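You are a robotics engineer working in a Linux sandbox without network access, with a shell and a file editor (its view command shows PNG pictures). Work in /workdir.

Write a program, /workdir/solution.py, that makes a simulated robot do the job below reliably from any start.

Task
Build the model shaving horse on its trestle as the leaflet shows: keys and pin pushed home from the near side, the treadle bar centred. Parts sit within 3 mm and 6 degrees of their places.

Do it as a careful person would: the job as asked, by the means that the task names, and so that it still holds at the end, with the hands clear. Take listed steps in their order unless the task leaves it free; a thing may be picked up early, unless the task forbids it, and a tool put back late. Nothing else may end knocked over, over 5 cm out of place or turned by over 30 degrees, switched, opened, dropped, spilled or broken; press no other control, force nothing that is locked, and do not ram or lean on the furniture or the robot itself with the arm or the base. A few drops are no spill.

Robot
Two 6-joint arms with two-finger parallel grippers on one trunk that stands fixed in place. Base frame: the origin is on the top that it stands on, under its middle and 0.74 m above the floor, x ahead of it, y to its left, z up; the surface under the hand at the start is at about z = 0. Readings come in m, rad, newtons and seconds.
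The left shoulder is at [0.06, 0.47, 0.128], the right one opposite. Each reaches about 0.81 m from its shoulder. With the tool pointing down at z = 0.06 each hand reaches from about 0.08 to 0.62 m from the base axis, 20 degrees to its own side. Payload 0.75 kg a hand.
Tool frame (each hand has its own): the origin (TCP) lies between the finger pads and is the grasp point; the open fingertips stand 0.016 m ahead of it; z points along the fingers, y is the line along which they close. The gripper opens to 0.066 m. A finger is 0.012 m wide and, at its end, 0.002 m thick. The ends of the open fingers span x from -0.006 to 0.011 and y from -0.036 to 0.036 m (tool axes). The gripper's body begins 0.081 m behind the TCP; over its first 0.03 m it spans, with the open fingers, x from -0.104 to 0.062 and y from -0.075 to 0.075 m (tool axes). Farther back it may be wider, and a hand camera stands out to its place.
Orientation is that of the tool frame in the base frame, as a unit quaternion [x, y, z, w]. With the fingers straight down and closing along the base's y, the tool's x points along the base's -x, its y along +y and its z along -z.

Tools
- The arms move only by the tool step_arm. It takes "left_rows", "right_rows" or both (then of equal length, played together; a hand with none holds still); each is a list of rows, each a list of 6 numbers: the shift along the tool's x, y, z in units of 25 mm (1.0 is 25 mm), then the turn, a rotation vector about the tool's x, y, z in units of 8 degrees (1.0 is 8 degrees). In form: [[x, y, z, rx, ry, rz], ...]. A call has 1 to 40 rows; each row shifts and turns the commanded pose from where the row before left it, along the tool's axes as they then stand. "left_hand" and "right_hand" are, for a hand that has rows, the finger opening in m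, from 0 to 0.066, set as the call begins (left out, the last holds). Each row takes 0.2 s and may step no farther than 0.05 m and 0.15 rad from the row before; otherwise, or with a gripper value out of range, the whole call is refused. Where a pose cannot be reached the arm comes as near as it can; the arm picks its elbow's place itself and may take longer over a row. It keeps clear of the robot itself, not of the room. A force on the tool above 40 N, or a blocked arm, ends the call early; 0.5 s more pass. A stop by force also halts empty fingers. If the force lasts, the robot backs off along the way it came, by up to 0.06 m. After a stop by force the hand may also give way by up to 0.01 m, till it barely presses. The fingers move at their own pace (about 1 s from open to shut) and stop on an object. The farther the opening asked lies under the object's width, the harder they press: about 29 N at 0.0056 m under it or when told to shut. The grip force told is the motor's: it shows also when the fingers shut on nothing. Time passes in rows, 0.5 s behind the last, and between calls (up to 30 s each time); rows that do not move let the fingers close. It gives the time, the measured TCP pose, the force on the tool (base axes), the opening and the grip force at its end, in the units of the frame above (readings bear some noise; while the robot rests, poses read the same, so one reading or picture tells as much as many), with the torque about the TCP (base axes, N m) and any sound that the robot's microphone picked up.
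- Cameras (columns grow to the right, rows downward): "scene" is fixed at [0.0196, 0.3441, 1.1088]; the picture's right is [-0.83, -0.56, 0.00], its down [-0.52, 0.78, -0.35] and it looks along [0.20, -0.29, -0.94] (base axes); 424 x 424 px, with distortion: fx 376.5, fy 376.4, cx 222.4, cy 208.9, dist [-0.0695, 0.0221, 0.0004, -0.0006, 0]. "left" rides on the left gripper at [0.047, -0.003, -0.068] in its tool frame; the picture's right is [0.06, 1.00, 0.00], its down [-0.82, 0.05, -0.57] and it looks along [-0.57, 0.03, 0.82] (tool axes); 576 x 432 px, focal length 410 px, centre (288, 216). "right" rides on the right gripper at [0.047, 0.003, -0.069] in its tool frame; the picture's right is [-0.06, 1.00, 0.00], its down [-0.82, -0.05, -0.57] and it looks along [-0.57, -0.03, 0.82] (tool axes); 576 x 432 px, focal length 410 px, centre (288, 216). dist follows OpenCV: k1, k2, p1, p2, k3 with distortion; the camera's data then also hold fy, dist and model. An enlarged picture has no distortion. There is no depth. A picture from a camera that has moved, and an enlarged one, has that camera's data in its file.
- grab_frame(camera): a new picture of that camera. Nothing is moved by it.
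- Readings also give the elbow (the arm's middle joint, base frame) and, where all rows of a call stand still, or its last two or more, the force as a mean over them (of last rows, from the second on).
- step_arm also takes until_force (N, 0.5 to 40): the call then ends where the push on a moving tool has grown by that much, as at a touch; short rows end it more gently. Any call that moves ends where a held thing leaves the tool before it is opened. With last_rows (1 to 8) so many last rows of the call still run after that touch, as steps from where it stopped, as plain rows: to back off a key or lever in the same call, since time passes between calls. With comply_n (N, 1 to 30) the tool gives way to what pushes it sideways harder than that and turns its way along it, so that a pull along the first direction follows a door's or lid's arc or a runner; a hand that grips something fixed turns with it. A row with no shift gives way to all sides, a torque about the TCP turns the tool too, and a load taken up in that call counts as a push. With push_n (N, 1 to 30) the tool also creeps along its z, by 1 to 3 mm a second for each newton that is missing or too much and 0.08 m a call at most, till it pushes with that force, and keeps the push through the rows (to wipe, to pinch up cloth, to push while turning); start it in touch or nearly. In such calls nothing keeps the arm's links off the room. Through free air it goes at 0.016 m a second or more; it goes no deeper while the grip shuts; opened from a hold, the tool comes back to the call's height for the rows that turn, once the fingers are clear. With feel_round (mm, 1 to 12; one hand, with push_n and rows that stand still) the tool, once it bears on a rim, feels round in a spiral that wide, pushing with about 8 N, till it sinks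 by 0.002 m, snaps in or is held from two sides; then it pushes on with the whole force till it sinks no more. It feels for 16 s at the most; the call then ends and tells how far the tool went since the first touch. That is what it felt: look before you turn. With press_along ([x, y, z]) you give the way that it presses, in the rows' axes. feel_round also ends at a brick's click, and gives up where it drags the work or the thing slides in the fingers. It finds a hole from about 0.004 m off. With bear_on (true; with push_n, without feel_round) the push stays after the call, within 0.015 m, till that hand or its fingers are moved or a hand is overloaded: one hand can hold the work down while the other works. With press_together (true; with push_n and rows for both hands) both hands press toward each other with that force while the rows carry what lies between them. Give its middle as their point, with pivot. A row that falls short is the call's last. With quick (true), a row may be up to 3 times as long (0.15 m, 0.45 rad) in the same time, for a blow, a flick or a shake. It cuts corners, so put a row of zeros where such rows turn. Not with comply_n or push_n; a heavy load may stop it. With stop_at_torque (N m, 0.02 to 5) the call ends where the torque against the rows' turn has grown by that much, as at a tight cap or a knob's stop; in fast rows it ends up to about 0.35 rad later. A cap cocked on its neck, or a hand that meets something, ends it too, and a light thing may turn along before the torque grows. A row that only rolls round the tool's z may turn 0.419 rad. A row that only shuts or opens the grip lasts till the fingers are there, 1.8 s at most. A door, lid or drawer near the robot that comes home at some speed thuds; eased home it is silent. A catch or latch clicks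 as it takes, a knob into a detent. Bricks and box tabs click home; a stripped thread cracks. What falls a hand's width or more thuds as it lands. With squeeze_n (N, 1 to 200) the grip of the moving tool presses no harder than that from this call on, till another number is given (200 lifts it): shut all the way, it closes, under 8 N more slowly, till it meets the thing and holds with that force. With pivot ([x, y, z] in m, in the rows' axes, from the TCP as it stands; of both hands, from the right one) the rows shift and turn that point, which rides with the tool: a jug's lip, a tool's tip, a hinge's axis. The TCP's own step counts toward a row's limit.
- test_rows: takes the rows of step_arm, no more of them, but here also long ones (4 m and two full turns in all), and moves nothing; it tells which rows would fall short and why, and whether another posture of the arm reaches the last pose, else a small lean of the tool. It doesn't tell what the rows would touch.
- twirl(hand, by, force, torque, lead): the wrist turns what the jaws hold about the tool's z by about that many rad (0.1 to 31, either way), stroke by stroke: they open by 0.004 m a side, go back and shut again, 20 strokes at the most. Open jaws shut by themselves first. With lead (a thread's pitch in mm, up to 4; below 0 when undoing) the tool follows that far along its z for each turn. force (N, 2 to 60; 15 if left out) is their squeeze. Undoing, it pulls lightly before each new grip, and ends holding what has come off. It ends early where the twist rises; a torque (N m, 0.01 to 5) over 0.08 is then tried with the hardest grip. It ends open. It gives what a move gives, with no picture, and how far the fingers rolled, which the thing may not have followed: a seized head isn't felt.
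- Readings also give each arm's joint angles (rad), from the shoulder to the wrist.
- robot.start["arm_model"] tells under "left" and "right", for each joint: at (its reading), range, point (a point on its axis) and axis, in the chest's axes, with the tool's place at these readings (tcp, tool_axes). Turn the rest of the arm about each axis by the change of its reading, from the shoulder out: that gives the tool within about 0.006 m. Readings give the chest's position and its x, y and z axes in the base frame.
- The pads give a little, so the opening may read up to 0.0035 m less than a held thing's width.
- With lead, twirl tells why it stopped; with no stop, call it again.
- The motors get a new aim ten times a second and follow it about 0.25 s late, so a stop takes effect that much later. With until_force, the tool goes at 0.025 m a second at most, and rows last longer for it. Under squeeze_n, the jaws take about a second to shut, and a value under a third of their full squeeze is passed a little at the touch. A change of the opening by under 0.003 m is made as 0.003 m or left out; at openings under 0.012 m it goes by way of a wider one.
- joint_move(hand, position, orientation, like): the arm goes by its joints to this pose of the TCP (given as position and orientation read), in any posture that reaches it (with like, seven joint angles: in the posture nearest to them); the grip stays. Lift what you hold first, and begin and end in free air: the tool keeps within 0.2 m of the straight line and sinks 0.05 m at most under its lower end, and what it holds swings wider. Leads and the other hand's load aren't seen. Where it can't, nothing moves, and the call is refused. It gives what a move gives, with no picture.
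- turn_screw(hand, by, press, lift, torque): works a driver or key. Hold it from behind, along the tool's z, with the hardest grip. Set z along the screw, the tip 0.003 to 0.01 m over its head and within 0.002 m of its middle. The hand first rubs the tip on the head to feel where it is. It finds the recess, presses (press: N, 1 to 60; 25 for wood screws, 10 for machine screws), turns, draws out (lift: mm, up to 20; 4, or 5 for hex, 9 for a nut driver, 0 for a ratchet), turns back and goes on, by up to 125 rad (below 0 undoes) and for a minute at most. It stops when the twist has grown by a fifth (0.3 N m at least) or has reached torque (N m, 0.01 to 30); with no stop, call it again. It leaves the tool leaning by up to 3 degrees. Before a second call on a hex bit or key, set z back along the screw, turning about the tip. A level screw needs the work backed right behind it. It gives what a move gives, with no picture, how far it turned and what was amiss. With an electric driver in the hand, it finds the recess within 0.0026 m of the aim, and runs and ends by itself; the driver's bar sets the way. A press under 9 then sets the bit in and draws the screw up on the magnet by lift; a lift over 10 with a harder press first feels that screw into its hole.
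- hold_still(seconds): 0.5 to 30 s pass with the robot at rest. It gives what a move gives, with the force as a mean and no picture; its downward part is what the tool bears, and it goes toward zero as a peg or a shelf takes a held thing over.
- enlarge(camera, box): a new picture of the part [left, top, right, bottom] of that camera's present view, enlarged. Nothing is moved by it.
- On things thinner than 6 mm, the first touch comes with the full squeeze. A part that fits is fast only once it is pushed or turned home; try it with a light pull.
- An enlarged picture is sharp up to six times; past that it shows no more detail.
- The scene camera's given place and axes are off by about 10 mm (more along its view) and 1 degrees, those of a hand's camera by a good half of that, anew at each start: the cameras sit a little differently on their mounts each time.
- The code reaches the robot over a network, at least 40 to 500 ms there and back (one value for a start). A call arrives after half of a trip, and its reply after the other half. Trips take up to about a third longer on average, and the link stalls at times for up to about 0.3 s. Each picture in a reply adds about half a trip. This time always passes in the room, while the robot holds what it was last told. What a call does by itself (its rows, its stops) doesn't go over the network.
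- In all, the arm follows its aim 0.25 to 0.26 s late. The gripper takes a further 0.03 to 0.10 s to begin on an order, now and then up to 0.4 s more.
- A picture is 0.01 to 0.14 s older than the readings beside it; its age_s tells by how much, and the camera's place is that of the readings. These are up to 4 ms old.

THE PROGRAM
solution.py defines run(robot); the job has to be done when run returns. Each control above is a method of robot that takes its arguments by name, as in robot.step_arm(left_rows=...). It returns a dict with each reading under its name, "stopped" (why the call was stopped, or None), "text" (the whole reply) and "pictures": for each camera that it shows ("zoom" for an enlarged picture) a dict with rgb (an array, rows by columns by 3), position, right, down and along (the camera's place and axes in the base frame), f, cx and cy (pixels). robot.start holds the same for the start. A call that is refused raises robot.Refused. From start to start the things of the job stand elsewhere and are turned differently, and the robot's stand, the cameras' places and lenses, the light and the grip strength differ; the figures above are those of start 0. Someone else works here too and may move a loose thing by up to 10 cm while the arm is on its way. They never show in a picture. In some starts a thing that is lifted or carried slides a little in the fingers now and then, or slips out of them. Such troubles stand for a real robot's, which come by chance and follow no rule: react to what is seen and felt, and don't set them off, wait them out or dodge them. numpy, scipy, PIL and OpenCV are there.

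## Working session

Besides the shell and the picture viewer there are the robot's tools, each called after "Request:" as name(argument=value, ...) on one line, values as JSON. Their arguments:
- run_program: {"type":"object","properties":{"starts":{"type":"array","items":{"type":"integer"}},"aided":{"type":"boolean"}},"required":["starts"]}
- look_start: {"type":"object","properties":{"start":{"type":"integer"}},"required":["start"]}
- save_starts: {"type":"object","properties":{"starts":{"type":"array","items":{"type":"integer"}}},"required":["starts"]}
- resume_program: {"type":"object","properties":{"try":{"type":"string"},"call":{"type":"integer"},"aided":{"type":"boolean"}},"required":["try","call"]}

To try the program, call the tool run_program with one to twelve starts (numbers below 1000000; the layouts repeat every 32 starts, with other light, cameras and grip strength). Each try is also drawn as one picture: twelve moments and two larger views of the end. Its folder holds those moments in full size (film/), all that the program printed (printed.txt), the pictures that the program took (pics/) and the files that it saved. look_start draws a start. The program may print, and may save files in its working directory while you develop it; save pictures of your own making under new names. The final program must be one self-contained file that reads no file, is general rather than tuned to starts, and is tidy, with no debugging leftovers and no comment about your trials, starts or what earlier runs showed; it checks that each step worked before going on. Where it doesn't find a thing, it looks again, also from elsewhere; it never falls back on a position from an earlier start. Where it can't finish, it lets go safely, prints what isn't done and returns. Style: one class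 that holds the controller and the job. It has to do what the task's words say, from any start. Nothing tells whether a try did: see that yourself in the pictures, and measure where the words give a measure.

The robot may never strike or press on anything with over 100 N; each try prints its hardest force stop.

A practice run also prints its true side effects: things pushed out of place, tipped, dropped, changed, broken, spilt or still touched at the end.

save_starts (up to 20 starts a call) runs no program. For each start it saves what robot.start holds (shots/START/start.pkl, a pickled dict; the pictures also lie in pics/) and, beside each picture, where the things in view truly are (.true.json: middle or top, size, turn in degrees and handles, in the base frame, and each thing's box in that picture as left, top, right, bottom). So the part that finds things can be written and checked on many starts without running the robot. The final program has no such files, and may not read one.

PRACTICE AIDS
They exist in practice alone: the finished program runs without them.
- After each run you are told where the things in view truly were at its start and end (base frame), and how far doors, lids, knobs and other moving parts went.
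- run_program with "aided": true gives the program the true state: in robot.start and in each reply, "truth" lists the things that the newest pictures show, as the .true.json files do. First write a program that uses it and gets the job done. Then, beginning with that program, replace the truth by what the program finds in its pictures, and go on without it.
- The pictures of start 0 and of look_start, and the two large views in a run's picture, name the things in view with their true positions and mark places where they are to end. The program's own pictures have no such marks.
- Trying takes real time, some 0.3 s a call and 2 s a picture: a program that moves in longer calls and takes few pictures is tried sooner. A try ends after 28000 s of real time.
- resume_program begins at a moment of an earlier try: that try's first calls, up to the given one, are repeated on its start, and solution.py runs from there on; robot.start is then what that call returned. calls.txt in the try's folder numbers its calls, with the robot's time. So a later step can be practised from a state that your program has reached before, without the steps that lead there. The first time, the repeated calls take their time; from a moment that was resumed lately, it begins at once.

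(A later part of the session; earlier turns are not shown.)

```bash
cd /workdir && ls && wc -l src/*.py dev/hook.py
```

```text
dev
lg
mk.sh
ov
pics
runs
shots
solution.py
src
start0
tr
   228 src/a_geometry.py
   120 src/b_models.py
   187 src/c_vision.py
   160 src/c_vision2.py
   218 src/d_arm.py
   273 src/f_class.py
   243 src/g_survey.py
   131 src/h_plan.py
   215 src/i_measure.py
   284 src/j_work.py
   142 dev/hook.py
  2201 total
```

```bash
cd /workdir && cat src/j_work.py
```

```text
    # ------------------------------------------------------------ handling parts

    def holds(self, arm):
        """Whether a hand still has its part; if not, the part counts as lost below it."""
        if arm.load and arm.gap < 0.4 * arm.width:
            frame = self.tool(arm) @ arm.grip
            arm.load.frame, arm.load.state = shifted(frame, -place(frame, arm.load.kind.model.corners)[:, 2].min() * Z), 'lost'
            arm.load = None
            self.set_fingers(arm, opening_for(arm.width))
        return bool(arm.load)

    def sight(self, arm, thing):
        """Measure a part against the hand that comes for it; tells whether it is where it was."""
        view, before = self.look(arm), thing.frame
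        if thing.state == 'started':
            return self.fit_camera(view, thing)
        result = self.locate(thing, view, thing.frame)
        if result.there:
            thing.frame, arm.fix = result.frames[0], result.fix @ arm.fix
        else:
            thing.state = 'lost'
        return result.there and gap_between(before, thing.frame)[0] < 12 * MM

    def reach_for(self, arm, thing, anchor, tool, opening):
        """Bring open fingers round a part, to a pose in the frame of an anchor; tells whether they are there."""
        self.park(self.other(arm))
        if not (self.travel(arm, joints_for(arm.chain, anchor.frame @ tool @ RETREAT), opening) and self.sight(arm, thing)):
            return False
        way = (anchor.frame @ tool)[:3, 2]
        if (self.settle(arm, anchor.frame @ tool @ at(z=-25), way, 1.8 * MM) and self.glide(arm, anchor.frame @ tool @ at(z=-5))
                and self.sight(arm, thing) and self.settle(arm, anchor.frame @ tool, way)):
            return True
        self.withdraw(arm)
        return False

    def pick(self, arm, thing, grip):
        """Take a part with a grip, and lift it if it is loose; tells whether it is then in the hand."""
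        tool, arm.width = grip.tools[0], grip.widths[0]
        if not self.reach_for(arm, thing, thing, tool, opening_for(arm.width)):
            return False
        if not (self.squeeze(arm) and -5 * MM < arm.gap - arm.width < 4 * MM):
            self.set_fingers(arm, opening_for(arm.width))
            self.withdraw(arm)
            return False
        arm.grip = inverse(self.tool(arm)) @ thing.frame
        arm.grip = shifted(arm.grip, -place(arm.grip, tool[:3, 3])[1] * Y)
        arm.load, arm.grip_share, loose, thing.state = thing, 0.7, thing.state == 'loose', 'held'
        if loose:
            self.glide(arm, shifted(self.tool(arm), LIFT))
        if self.holds(arm):
            self.fit_grip(arm, self.look(arm))
        return self.holds(arm)

    def withdraw(self, arm):
        self.relax(arm)
        self.glide(arm, self.tool(arm) @ RETREAT)

    def release(self, arm, state):
        """Let go of a part that is borne by something, and draw the hand back."""
        self.relax(arm)
        arm.load.frame, arm.load.state = self.tool(arm) @ arm.grip, state
        arm.load = None
        self.set_fingers(arm, opening_for(arm.width))
        self.withdraw(arm)

    def put_down(self, arm, legs=()):
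        """Lay a held part on the table, if possible where one of the legs can take it up."""
        thing = arm.load
        held = (arm, grip_set([inverse(arm.grip)], [arm.width], [0.0]))
        self.park(self.other(arm))
        for height in np.multiply([0, 0, 4, 8, 15, 30], MM):
            spots, grips = self.free_spots(thing, height), grips_on(thing.kind.name)
            for choices in ([[leg] for leg in legs], [[(each, grips)] for each in self.arms], [[]]):
                cost, spot, _ = min([(np.inf, None, None)] + [self.best_spot(thing, spots, [held, *more]) for more in choices],
                                    key=lambda result: result[0])
                if np.isfinite(cost):
                    break
            if spot is not None and self.travel(arm, joints_for(arm.chain, shifted(spot, LIFT) @ inverse(arm.grip))):
                if self.holds(arm):
                    self.fit_grip(arm, self.look(arm))
                    self.settle(arm, shifted(spot, 10 * MM * Z) @ inverse(arm.grip), -Z, 2.5 * MM)
                    self.glide(arm, shifted(spot, -4 * MM * Z) @ inverse(arm.grip), 3 * MM)
                if self.holds(arm):
                    self.release(arm, 'loose')
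                    thing.frame = pose(np.r_[thing.frame[:2, 3], spot[2, 3] - height], spot[:3, :3])
            if not self.holds(arm):
                return

    # ------------------------------------------------------------ fitting parts

    def on_way(self, stroke, depth, rise=1.0):
        """The pose that a stroke's part should have at a depth."""
        step = stroke.step
        rise = rise * step.rise * np.clip(depth / step.gate, 0, 1) * Z
        return shifted(self.homes(step)[stroke.home], self.way_out(step, stroke.side) * depth + rise)

    def depth_of(self, stroke, frame):
        tip = stroke.step.kind.tip
        return (place(frame, tip) - place(self.on_way(stroke, 0), tip)) @ self.way_out(stroke.step, stroke.side)

    def progress(self, thing):
        """A part's depth, and how far its tip and its bearing are off its way."""
        depth, tip = self.depth_of(thing.stroke, thing.frame), thing.kind.tip
        wanted = self.on_way(thing.stroke, depth)
        return depth, np.linalg.norm(place(thing.frame, tip) - place(wanted, tip)), gap_between(thing.frame, wanted)[1]

    def line_up(self, arm):
        """Bring the free arm to its post, and the held part before its hole; gives that post, or None."""
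        thing, stroke, step = arm.load, arm.load.stroke, arm.load.stroke.step
        focus = place(self.homes(step)[0], thing.kind.tip) + self.way_out(step, stroke.side) * step.watched
        if thing.depth == np.inf:
            first = [shifted(self.on_way(stroke, step.gate + STANDOFF), HEADROOM), self.on_way(stroke, step.gate + HOVER)]
            self.park(arm)
        else:
            first = [self.on_way(stroke, thing.depth)] * 2
        post = self.look_on(arm, thing, focus, np.array([*first, self.on_way(stroke, stroke.end)]))
        ready = (post and self.fit_camera(self.look(self.other(arm), focus, WINDOW))
                 and (thing.depth < np.inf or self.travel(arm, joints_for(arm.chain, first[0] @ inverse(arm.grip)))))
        return post if ready else None

    def insert(self, arm, post):
        """Work the held part along its way to its stroke's end, measuring it after each move; tells whether it got there."""
        thing, stroke, step = arm.load, arm.load.stroke, arm.load.stroke.step
        way = -self.way_out(step, stroke.side)
        probe, stride, beyond = np.multiply((5, 9, 1.5) if step.level else (7, 15, 4), MM)
        seated = stroke.end == 0 and thing.kind is not BAR and thing.kind is not KEY
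        within = 3 * MM if stroke.end or thing.kind is KEY else min(0.7 * step.home, 2 * MM)
        tolerance, stalls, start, goal = 0.7 * MM, 0, np.inf, np.inf

        def tool_for(depth):
            return self.on_way(stroke, depth) @ inverse(arm.grip)

        for _ in range(50):
            twice = post.spread > 0.8 * MM or (stalls > 1 and goal == np.inf)
            if stalls > 7 or not (self.holds(arm) and self.measure_load(arm, post, twice)):
                return False
            depth, astray, askew = self.progress(thing)
            if (goal < 0 and depth < within) if seated else abs(depth - stroke.end) < within:
                return True
            goal = max(goal, stroke.end)
            stalled = goal < np.inf and depth > goal + 0.6 * np.clip(start - goal, 0, 8 * MM)
            thing.depth, stalls, start, goal = depth, stalls + stalled, depth, np.inf
            deepest = -beyond * (1 + stalls / 3) if seated else stroke.end + 1 * MM * (thing.kind is KEY)
            outside = depth > step.gate - (3 if stalled else 2) * MM
            if stalled and stalls % 2:
                goal = max(depth - probe, deepest)
                going = self.wiggle(arm, tool_for(goal), way, (2 + stalls / 3) * MM)
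            elif outside and (stalled or depth > step.gate + 2 * HOVER or astray + 0.02 * askew > tolerance):
                tolerance, going = tolerance + 0.07 * MM, True
                if abs(depth - step.gate - HOVER) > HOVER:
                    going = self.approach(arm, tool_for(step.gate + 3 * HOVER), way, not stalled)
                going = going and self.settle(arm, tool_for(step.gate + HOVER), way, 0.9 * MM)
            elif outside:
                tolerance, goal = 0.7 * MM, step.gate - probe
                going = self.glide(arm, shifted(self.tool(arm), way * (depth - goal)), 3 * MM)
            elif stalled or depth < stroke.end:
                going = self.glide(arm, tool_for(max(depth + 4 * MM * stalled, stroke.end + 1 * MM)), 3 * MM)
            else:
                goal = max(depth - stride * np.clip(2 - astray / HOVER, 0.35, 1), deepest)
                going = self.glide(arm, tool_for(goal), 3 * MM)
            stalls += 2 * (not going)
        return False

    def carry_out(self, arm):
        """Insert the held part, let it go and measure it; if it will not go in, lay it down again."""
        thing, stroke, step = arm.load, arm.load.stroke, arm.load.stroke.step
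        for _ in range(2):
            post = self.line_up(arm)
            arrived = post is not None and self.insert(arm, post)
            if not self.holds(arm):
                return
            thing.frame, thing.failures = self.tool(arm) @ arm.grip, thing.failures + (not arrived)
            thing.depth, astray, _ = self.progress(thing)
            if arrived or (astray < 20 * MM and thing.depth < step.borne):
                self.release(arm, 'started')
                return self.check(thing, self.both_views(arm, place(thing.frame, thing.kind.tip)), thing.kind is not KEY)
            if astray < 20 * MM and thing.depth < step.gate + 2 * HOVER:
                self.glide(arm, shifted(self.tool(arm), self.way_out(step, stroke.side) * (step.gate + 3 * HOVER - thing.depth)))
            thing.depth = np.inf
        self.put_down(arm)

    def pinch(self, key):
        """Press a key home with one finger on its head and one behind its tenon; tells whether there is room for that."""
        tenon = self.parts[key.stroke.step.on]
        middle = pose((0, -10 * MM, key.stroke.step.seat[2, 3] + 5.6 * MM))
        tools = [middle @ turned(Y, lean) @ pose(rotation=hand_axes(heading)) @ pose(-FINGER_TIP * Z)
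                 for lean in np.arange(-24, 25, 4) for heading in (0, np.pi)]
        grips = grip_set(tools, [WIDE_OPEN] * len(tools), np.zeros(len(tools)))
        costs = np.array([self.grip_costs(arm, key, grips, tenon.frame[None], np.zeros(3))[0] for arm in self.arms])
        hand, best = np.unravel_index(self.cheapest(costs.ravel(), key), costs.shape)
        if not np.isfinite(costs.min()):
            return False
        arm = self.arms[hand]
        if self.reach_for(arm, key, tenon, tools[best], WIDE_OPEN):
            self.set_fingers(arm, PINCH_GAP - min(key.pinches, 3) * MM)
            key.depth, key.pinches = np.clip(arm.gap - PINCH_GAP - 1 * MM, 0, key.depth), key.pinches + 1
            self.set_fingers(arm, arm.gap + 20 * MM)
            self.withdraw(arm)
            self.check(key, [self.look(arm)])
        key.failures += key.state != 'built'
        key.pinches *= key.state != 'built'
        return True

    def check(self, part, views, finished=True):
        """See how a part that was let go sits, and count it as built if it is in its place."""
        if not ((views and self.measure(part, views)) or self.examine(part)):
            part.state = 'lost'
            return
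        step, (depth, astray, askew) = part.stroke.step, self.progress(part)
        if finished and abs(depth) < step.home and astray < 1.8 * MM + 2 * step.play[0] and askew < 5 * DEG + step.play[4]:
            part.state = 'built'

    # ------------------------------------------------------------ the job

    def advance(self, number):
        """Make one attempt at a step: take a part, and put it in or lay it down better."""
        step, thing = LEAFLET_STEPS[number - 1], self.parts[number]
        if thing and thing.state == 'started':
            if thing.kind is KEY and thing.depth < 11 * MM and self.pinch(thing):
                return
            plan = self.plan_onward(thing, step)
        else:
            parts = [thing for thing in self.things if thing.kind is step.kind and thing.state in ('loose', 'lost')]
            for thing in parts:
                if thing.state == 'lost':
                    self.search(thing)
            known = [thing for thing in parts if thing.frame is not None] or [thing for thing in parts[:1] if self.search(thing)]
            if not known:
                return
            strokes = self.first_strokes(known[0], step)
            thing = known[0] if len(known) == 1 else min(known, key=lambda each: self.plan(each, strokes).cost + 3 * each.failures)
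            self.parts[number], thing.depth = thing, np.inf
            if not self.inspect(thing):
                thing.state = 'lost'
                return
            plan = self.plan(thing, strokes)
        if not (np.isfinite(plan.cost) and self.pick(plan.arm, thing, plan.grip)):
            thing.failures += 1
            if thing.state == 'started':
                self.check(thing, None)
        elif plan.stroke:
            thing.stroke = plan.stroke
            self.carry_out(plan.arm)
        else:
            self.put_down(plan.arm, self.finishing_legs(thing, strokes))

    def in_place(self, number):
        return self.parts[number] is not None and self.parts[number].state == 'built'

    def build(self, number):
        """Do one step of the leaflet; tells whether its part is in place."""
        for _ in range(12):
            if self.in_place(number) or any(arm.load for arm in self.arms):
                break
            troubles = sum(thing.failures for thing in self.things)
            self.advance(number)
            if sum(thing.failures for thing in self.things) > troubles:
                self.find_trestle()
        return self.in_place(number)

    def review(self):
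        """Measure again all that later work may have shaken loose; tells whether it is still in place."""
        for part in self.built[1:]:
            if any(part.kind is kind for kind in (KEY, PIN, BAR, PAD)):
                part.state = 'started'
                self.check(part, None)
        return len(self.built) == len(self.parts)

    def run(self):
        numbers = range(1, len(self.parts))
        for _ in range(4 * self.explore()):
            if not all(self.build(number) for number in numbers) or self.review():
                break
        for arm in self.arms:
            if arm.load:
                self.put_down(arm)
            self.park(arm)
        missing = [LEAFLET_STEPS[number - 1].kind.name for number in numbers if not self.in_place(number)]
        print('Not in place: ' + ', '.join(missing) + '.' if missing else 'The shaving horse is built.')


def run(robot):
    HorseBuilder(robot).run()
```

```bash
cd /workdir && cat src/i_measure.py
```

```text
    # ------------------------------------------------------------ measuring hands, parts and the model against each other

    def arm_freedom(self, arm, scale=1.0):
        return freedom(self.tool(arm)[:3, 3], 3 * MM * scale, 1 * DEG * scale)

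    def grip_freedom(self, arm, scale=1.0):
        tool = self.tool(arm)
        return freedom(tool[:3, 3], np.multiply([2, 0.6, 2], MM * scale), np.multiply([1, 2.5, 1], DEG * scale), tool[:3, :3])

    def anew(self, view):
        """A view of the resting arms, placed by what is now known of them."""
        return self.placed(changed(view, arms=self.arms))

    def locate(self, thing, view, frame):
        """Fit a resting part near a pose to a view; the result also tells how to fix the arm, and if the part is there."""
        model, view = thing.kind.model, self.anew(view)
        level = min(np.abs(frame[2, :3] - rest[2, :3]).max() for rest in thing.kind.rests) < 0.06 or len(thing.kind.same) > 2
        rest = resting_freedom(model, frame, 3 * MM, 3 * DEG, 0.5 * MM, (0.5 if level else 3) * DEG)
        error = self.arm_freedom(view.arm)
        reach = int(np.clip(4 * MM * view.focal / project(view, rest.centre)[1], 10, 22))
        result = best_fit([view], [body(model, frame, error, rest)], self.solids([thing]), reach, 8, 0.75)
        fix = inverse(moved(np.eye(4), error, result.amounts[:6]))
        found = fix @ result.frames[0]
        colour = agreement([(view, self.signs([view], [thing])[0])], model, result.frames[0])
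        return changed(result, frames=[found], fix=fix, colour=colour, there=colour > (-0.2 if result.share > 0.7 else 0.25) and result.share > 0.4)

    def fit_grip(self, arm, view, gain=-1.0):
        """Measure how a part lies in a hand, from that hand's own view, if more of it is then matched by some gain."""
        view, others, best = self.anew(view), self.solids([arm.load]), None
        for scale, reach, tries in ((1, 12, 3), (4, 22, 12)):
            held = body(arm.load.kind.model, self.tool(arm) @ arm.grip, self.grip_freedom(arm, scale))
            result = best_fit([view], [held], others, reach, tries, arm.grip_share)
            best = result if best is None or result.merit > 1.05 * best.merit else best
            if best.share >= arm.grip_share:
                break
        arm.grip_share = min(0.9 * best.share, 0.7)
        if best.share > fit([view], [changed(held, freedoms=[self.grip_freedom(arm, 0.05)])], others, 2).share + gain:
            arm.grip = inverse(self.tool(arm)) @ best.frames[0]

    def fit_load(self, arm, views):
        """Fix an arm by where the other hand's camera sees what it holds."""
        error = freedom(self.tool(arm)[:3, 3], 2 * MM, 0.7 * DEG)
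        held = body(arm.load.kind.model, self.tool(arm) @ arm.grip, error, self.grip_freedom(arm, 0.3))
        result = best_fit(views, [held], self.solids([arm.load]), 12, 10, 0.72)
        if result.share > 0.5 and result.hits.sum() > 12:
            arm.fix = result.frames[0] @ inverse(held.frame) @ arm.fix

    def assembly(self):
        """Bodies for the trestle and the parts that are built, each at its seat and with its play."""
        frame = self.trestle.frame
        bodies = {0: body(TRESTLE.model, frame, resting_freedom(TRESTLE.model, frame, 1 * MM, 0.3 * DEG))}
        for number, step in enumerate(LEAFLET_STEPS, 1):
            if self.in_place(number):
                part, parent, middle = self.parts[number], bodies[step.on], pose(step.kind.model.middle)
                frame = parent.frame @ step.seat @ step.kind.same[part.stroke.home]
                last = parent.frame @ inverse(self.parts[step.on].frame) @ part.frame
                play = freedom((frame @ middle)[:3, 3], step.play[:3], step.play[3:], parent.frame[:3, :3])
                play.guess = np.clip(np.linalg.pinv(play.basis) @ twist_between(frame @ middle, last @ middle), -3, 3)
                bodies[number] = body(step.kind.model, frame, *parent.freedoms, play)
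        return list(bodies.values())

    def hole_freedom(self, thing):
        """How a part that was let go in its hole may be off its way."""
        step = thing.stroke.step
        play = np.maximum(2 * step.play, np.r_[step.way ** 2 * 2 * MM, 0, 0, 0])
        return freedom(place(self.on_way(thing.stroke, 0), step.kind.model.middle), play[:3], play[3:],
                       self.parts[step.on].frame[:3, :3])

    def fit_camera(self, view, part=None):
        """Fix an arm by how its camera sees what is built, and maybe a part in its hole; tells whether that was recognised."""
        view, error = self.anew(view), self.arm_freedom(view.arm, 1.3)
        bodies = [body(thing.kind.model, thing.frame, error) for thing in self.built]
        if part:
            bodies.append(body(part.kind.model, part.frame, error, self.hole_freedom(part)))
        result = best_fit([view], bodies, self.solids([*self.built, part]), 16, 10, 0.65)
        if result.share > 0.42:
            fix = inverse(moved(np.eye(4), error, result.amounts[:6]))
            view.arm.fix = fix @ view.arm.fix
            if part:
                part.frame = fix @ result.frames[-1]
        return result.share > 0.42

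    def fit_all(self, thing, views, earlier):
        """Fit the hands, what is built and a part that is held or in its hole to views; tells whether all was recognised."""
        arm, bodies = views[0].arm, self.assembly()
        if arm.load:
            self.fit_load(arm, [self.anew(views[1]), *earlier])
        views = [changed(self.anew(view), freedoms=[self.arm_freedom(view.arm, 0.7)]) for view in views]
        if arm.load:
            slip = self.grip_freedom(arm, 0.6 if thing.depth > thing.stroke.step.gate - 10 * MM else 0.3)
            bodies.append(body(thing.kind.model, self.tool(arm) @ arm.grip, *views[0].freedoms, slip))
        earlier = [changed(view, freedoms=[lens_freedom(view, 1 * MM, 0.3 * DEG)]) for view in earlier]
        result = best_fit(views + earlier, bodies, self.solids(self.built + [thing] * bool(arm.load)), 6 if arm.load else 12, 3, 0.6)
        if min(result.share, result.shares[-1] if arm.load else 1) < 0.4:
            return False
        for view, fitted in zip(views, result.views):
            view.arm.fix = fitted.frame @ inverse(view.frame) @ view.arm.fix
        for each, frame in zip([*self.built, thing], result.frames):
            each.frame = frame
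        if arm.load:
            arm.grip = inverse(self.tool(arm)) @ thing.frame
        return bool(arm.load) or self.find_depth(thing, [self.anew(view) for view in views])

    def find_depth(self, thing, views):
        """Slide a part along its hole, to where views show it; tells whether they do."""
        step, others, loose = thing.stroke.step, self.solids([thing]), self.hole_freedom(thing)
        views = [changed(view, freedoms=[lens_freedom(view, 0.2 * MM, 0.05 * DEG)]) for view in views]

        def held_at(depth):
            return [body(step.kind.model, self.on_way(thing.stroke, depth, 0.0), loose)]

        def credit(result):
            doubt = min(abs(self.depth_of(thing.stroke, result.frames[0]) - thing.depth) / (4 * MM), 3)
            return result.hits.sum() * (1 - 0.45 / max(result.share, 0.1)) - 0.25 * result.amounts @ result.amounts - doubt

        first = best_fit(views, held_at(thing.depth), others, 14, 8, 0.75)
        start = first.amounts * np.r_[np.ones(len(first.amounts) - 6), step.way == 0, 1, 1, 1]
        best = max([first] + [fit(views, held_at(depth), others, 7, start)
                              for depth in np.arange(-6 * MM, step.borne + 10 * MM, 2.5 * MM)], key=credit)
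        if best.share > 0.45:
            thing.frame, thing.depth = best.frames[0], self.depth_of(thing.stroke, best.frames[0])
        return best.share > 0.45

    def measure(self, thing, views, earlier=()):
        """Measure a part against what is built, maybe also by views from where an arm was; tells whether all was recognised."""
        for view in views:
            if view.arm.load:
                self.fit_grip(view.arm, view, 0.1)
            if gap_between(view.arm.fix, np.eye(4))[0] == 0:
                self.fit_camera(view)
        return (self.fit_all(thing, views, earlier)
                or any([self.fit_camera(view) for view in views]) and self.fit_all(thing, views, earlier))

    def both_views(self, arm, focus):
        """The view from the hand at work, and a close one from the hand that looks on."""
        return [self.look(arm), self.look(self.other(arm), focus, WINDOW)]

    def measure_load(self, arm, post, twice):
        """Measure a held part, if wished from both stands of the arm that looks on; tells whether all was recognised."""
        views, onlooker = self.both_views(arm, post.focus), self.other(arm)
        seen = self.measure(arm.load, views)
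        if twice or not seen:
            earlier = [self.anew(views[1])] * seen
            post.stands.reverse()
            if self.travel(onlooker, post.stands[0]):
                seen = self.measure(arm.load, [views[0], self.look(onlooker, post.focus, WINDOW)], earlier) or seen
        return seen

    def examine(self, thing):
        """Measure a part in its hole from where it is seen well; tells whether it is there."""
        middle, out = place(thing.frame, thing.kind.model.middle), self.way_out(thing.stroke.step, 1)
        middle = middle + out * max(0.0, 20 * MM * (thing.kind is PIN))
        first = self.arms[(int(middle[1] < 0) + thing.failures) % 2]
        for arm, swings in ((first, (1.0, -1.0)), (self.other(first), (1.0, -1.0)), (first, (0.0,))):
            if arm is not first:
                self.find_trestle()
            self.park(self.other(arm))
            side = yaw_of(self.trestle.frame) + np.pi / 2 - self.heading(arm, middle)
            if (self.watch(arm, middle, (20 if thing.kind is BAR else 50) * DEG, 0.24, np.add(swings, side), subject=thing)
                    and self.measure(thing, [self.look(arm, middle, thing.kind.model.radius + 35 * MM)])):
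                return True
        return False

    def insight(self, view, thing, frame, focus):
        """How much a view tells of a part at a pose with regard to what is built, as information on a twist at the focus."""
        scene = [(thing.kind.model, frame), *[(each.kind.model, each.frame) for each in self.built]]
        others, sums = self.solids([thing, *self.built]), np.zeros((2, 6, 6)) + np.eye(6) / (5 * MM) ** 2
        for k, (model, frame) in enumerate(scene):
            edges = visible_edges(view, model, frame, [*scene[:k], *scene[k + 1:], *others], 12)
            points, _, pull = edge_shifts(view, frame, edges)
            rows = np.c_[pull, np.cross(points - focus, pull) / 0.05] * edges.weight[:, None] / 1.5
            sums[min(k, 1)] += rows.T @ rows
        sight = focus - view.frame[:3, 3]
        bias = block_diag(np.outer(sight, sight) * 0.007 ** 2, -skew(unit(sight)) @ skew(unit(sight)) * (0.35 * MM) ** 2)
        return inverse(inverse(sums).sum(0) + bias + np.eye(6) * (0.1 * MM) ** 2)

    def look_on(self, worker, thing, focus, poses):
        """Bring the free arm's camera to where it best shows a held part meet its place, clear of the part's poses.

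        Gives the point watched, that stand and the best one to go with it, and whether one alone is too few; or None.
        """
        arm, tools = self.other(worker), poses @ inverse(worker.grip)
        postures = np.r_[joints_for(worker.chain, np.r_[tools, tools[-1:] @ RETREAT]), worker.joints[None]]
        centres, radii = self.balls(worker, postures[np.isfinite(postures).all(1)])
        grid = np.array(list(itertools.product(np.arange(0, 360, 15) * DEG, np.array([3, 12, 24, 38, 55]) * DEG,
                                               (0.17, 0.23, 0.31, 0.42), np.arange(-150, 181, 30) * DEG)))
        numbers, cameras, stands = self.viewpoints(arm, focus, grid, (centres.reshape(-1, 3), np.tile(radii, len(centres))), GLANCES)
        costs = (2 * grid[numbers, 2] + 0.02 / joint_room(stands) - 2 * np.sum(cameras[:, :3, 2] * unit(focus - cameras[:, :3, 3]), 1)
                 + thing.failures * self.random.uniform(0, 0.3, len(numbers)))
        order = np.argsort(costs)
        order = order[np.unique(numbers[order] // 48, return_index=True)[1]]
        lens = lens_of(self.robot.start['pictures'][worker.name])
        known, gains = np.zeros((2, 1, 6, 6)), np.zeros((2, len(order), 6, 6))
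        for stage, (frame, tool, posture) in enumerate(zip(poses[1:], tools[1:], postures[1:])):
            own = Record(frame=tool @ worker.mount, blockers=[(fingers(worker.gap), tool)], balls=None, **lens)
            known[stage] = self.insight(own, thing, frame, focus) + np.eye(6) / (3 * MM) ** 2
            for slot, k in enumerate(order):
                view = changed(own, frame=cameras[k], focal=grid[numbers[k], 2] * lens['centre'][1] / WINDOW,
                               blockers=own.blockers + [(fingers(arm.gap), cameras[k] @ inverse(arm.mount))],
                               balls=arm_balls(worker.chain, posture, HAND_BALLS))
                view.centre = 2 * view.centre - project(view, focus)[0]
                gains[stage, slot] = self.insight(view, thing, frame, focus)

        def doubt(information):
            return np.log(np.trace(inverse(information), axis1=-2, axis2=-1)).sum(0) / 2

        costs, stands = costs[order], stands[order]
        for first in np.argsort(costs + doubt(known + gains))[:4]:
            if self.travel(arm, stands[first]):
                known = known + gains[:, [first]]
                second = np.argmin(costs / 2 + doubt(known + gains) + 0.04 * np.abs(stands - stands[first]).sum(1))
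                spread = np.sqrt(np.trace(inverse(known[0, 0])[:3, :3]))
                return Record(focus=focus, stands=list(stands[[first, second]]), spread=spread)
        return None
```

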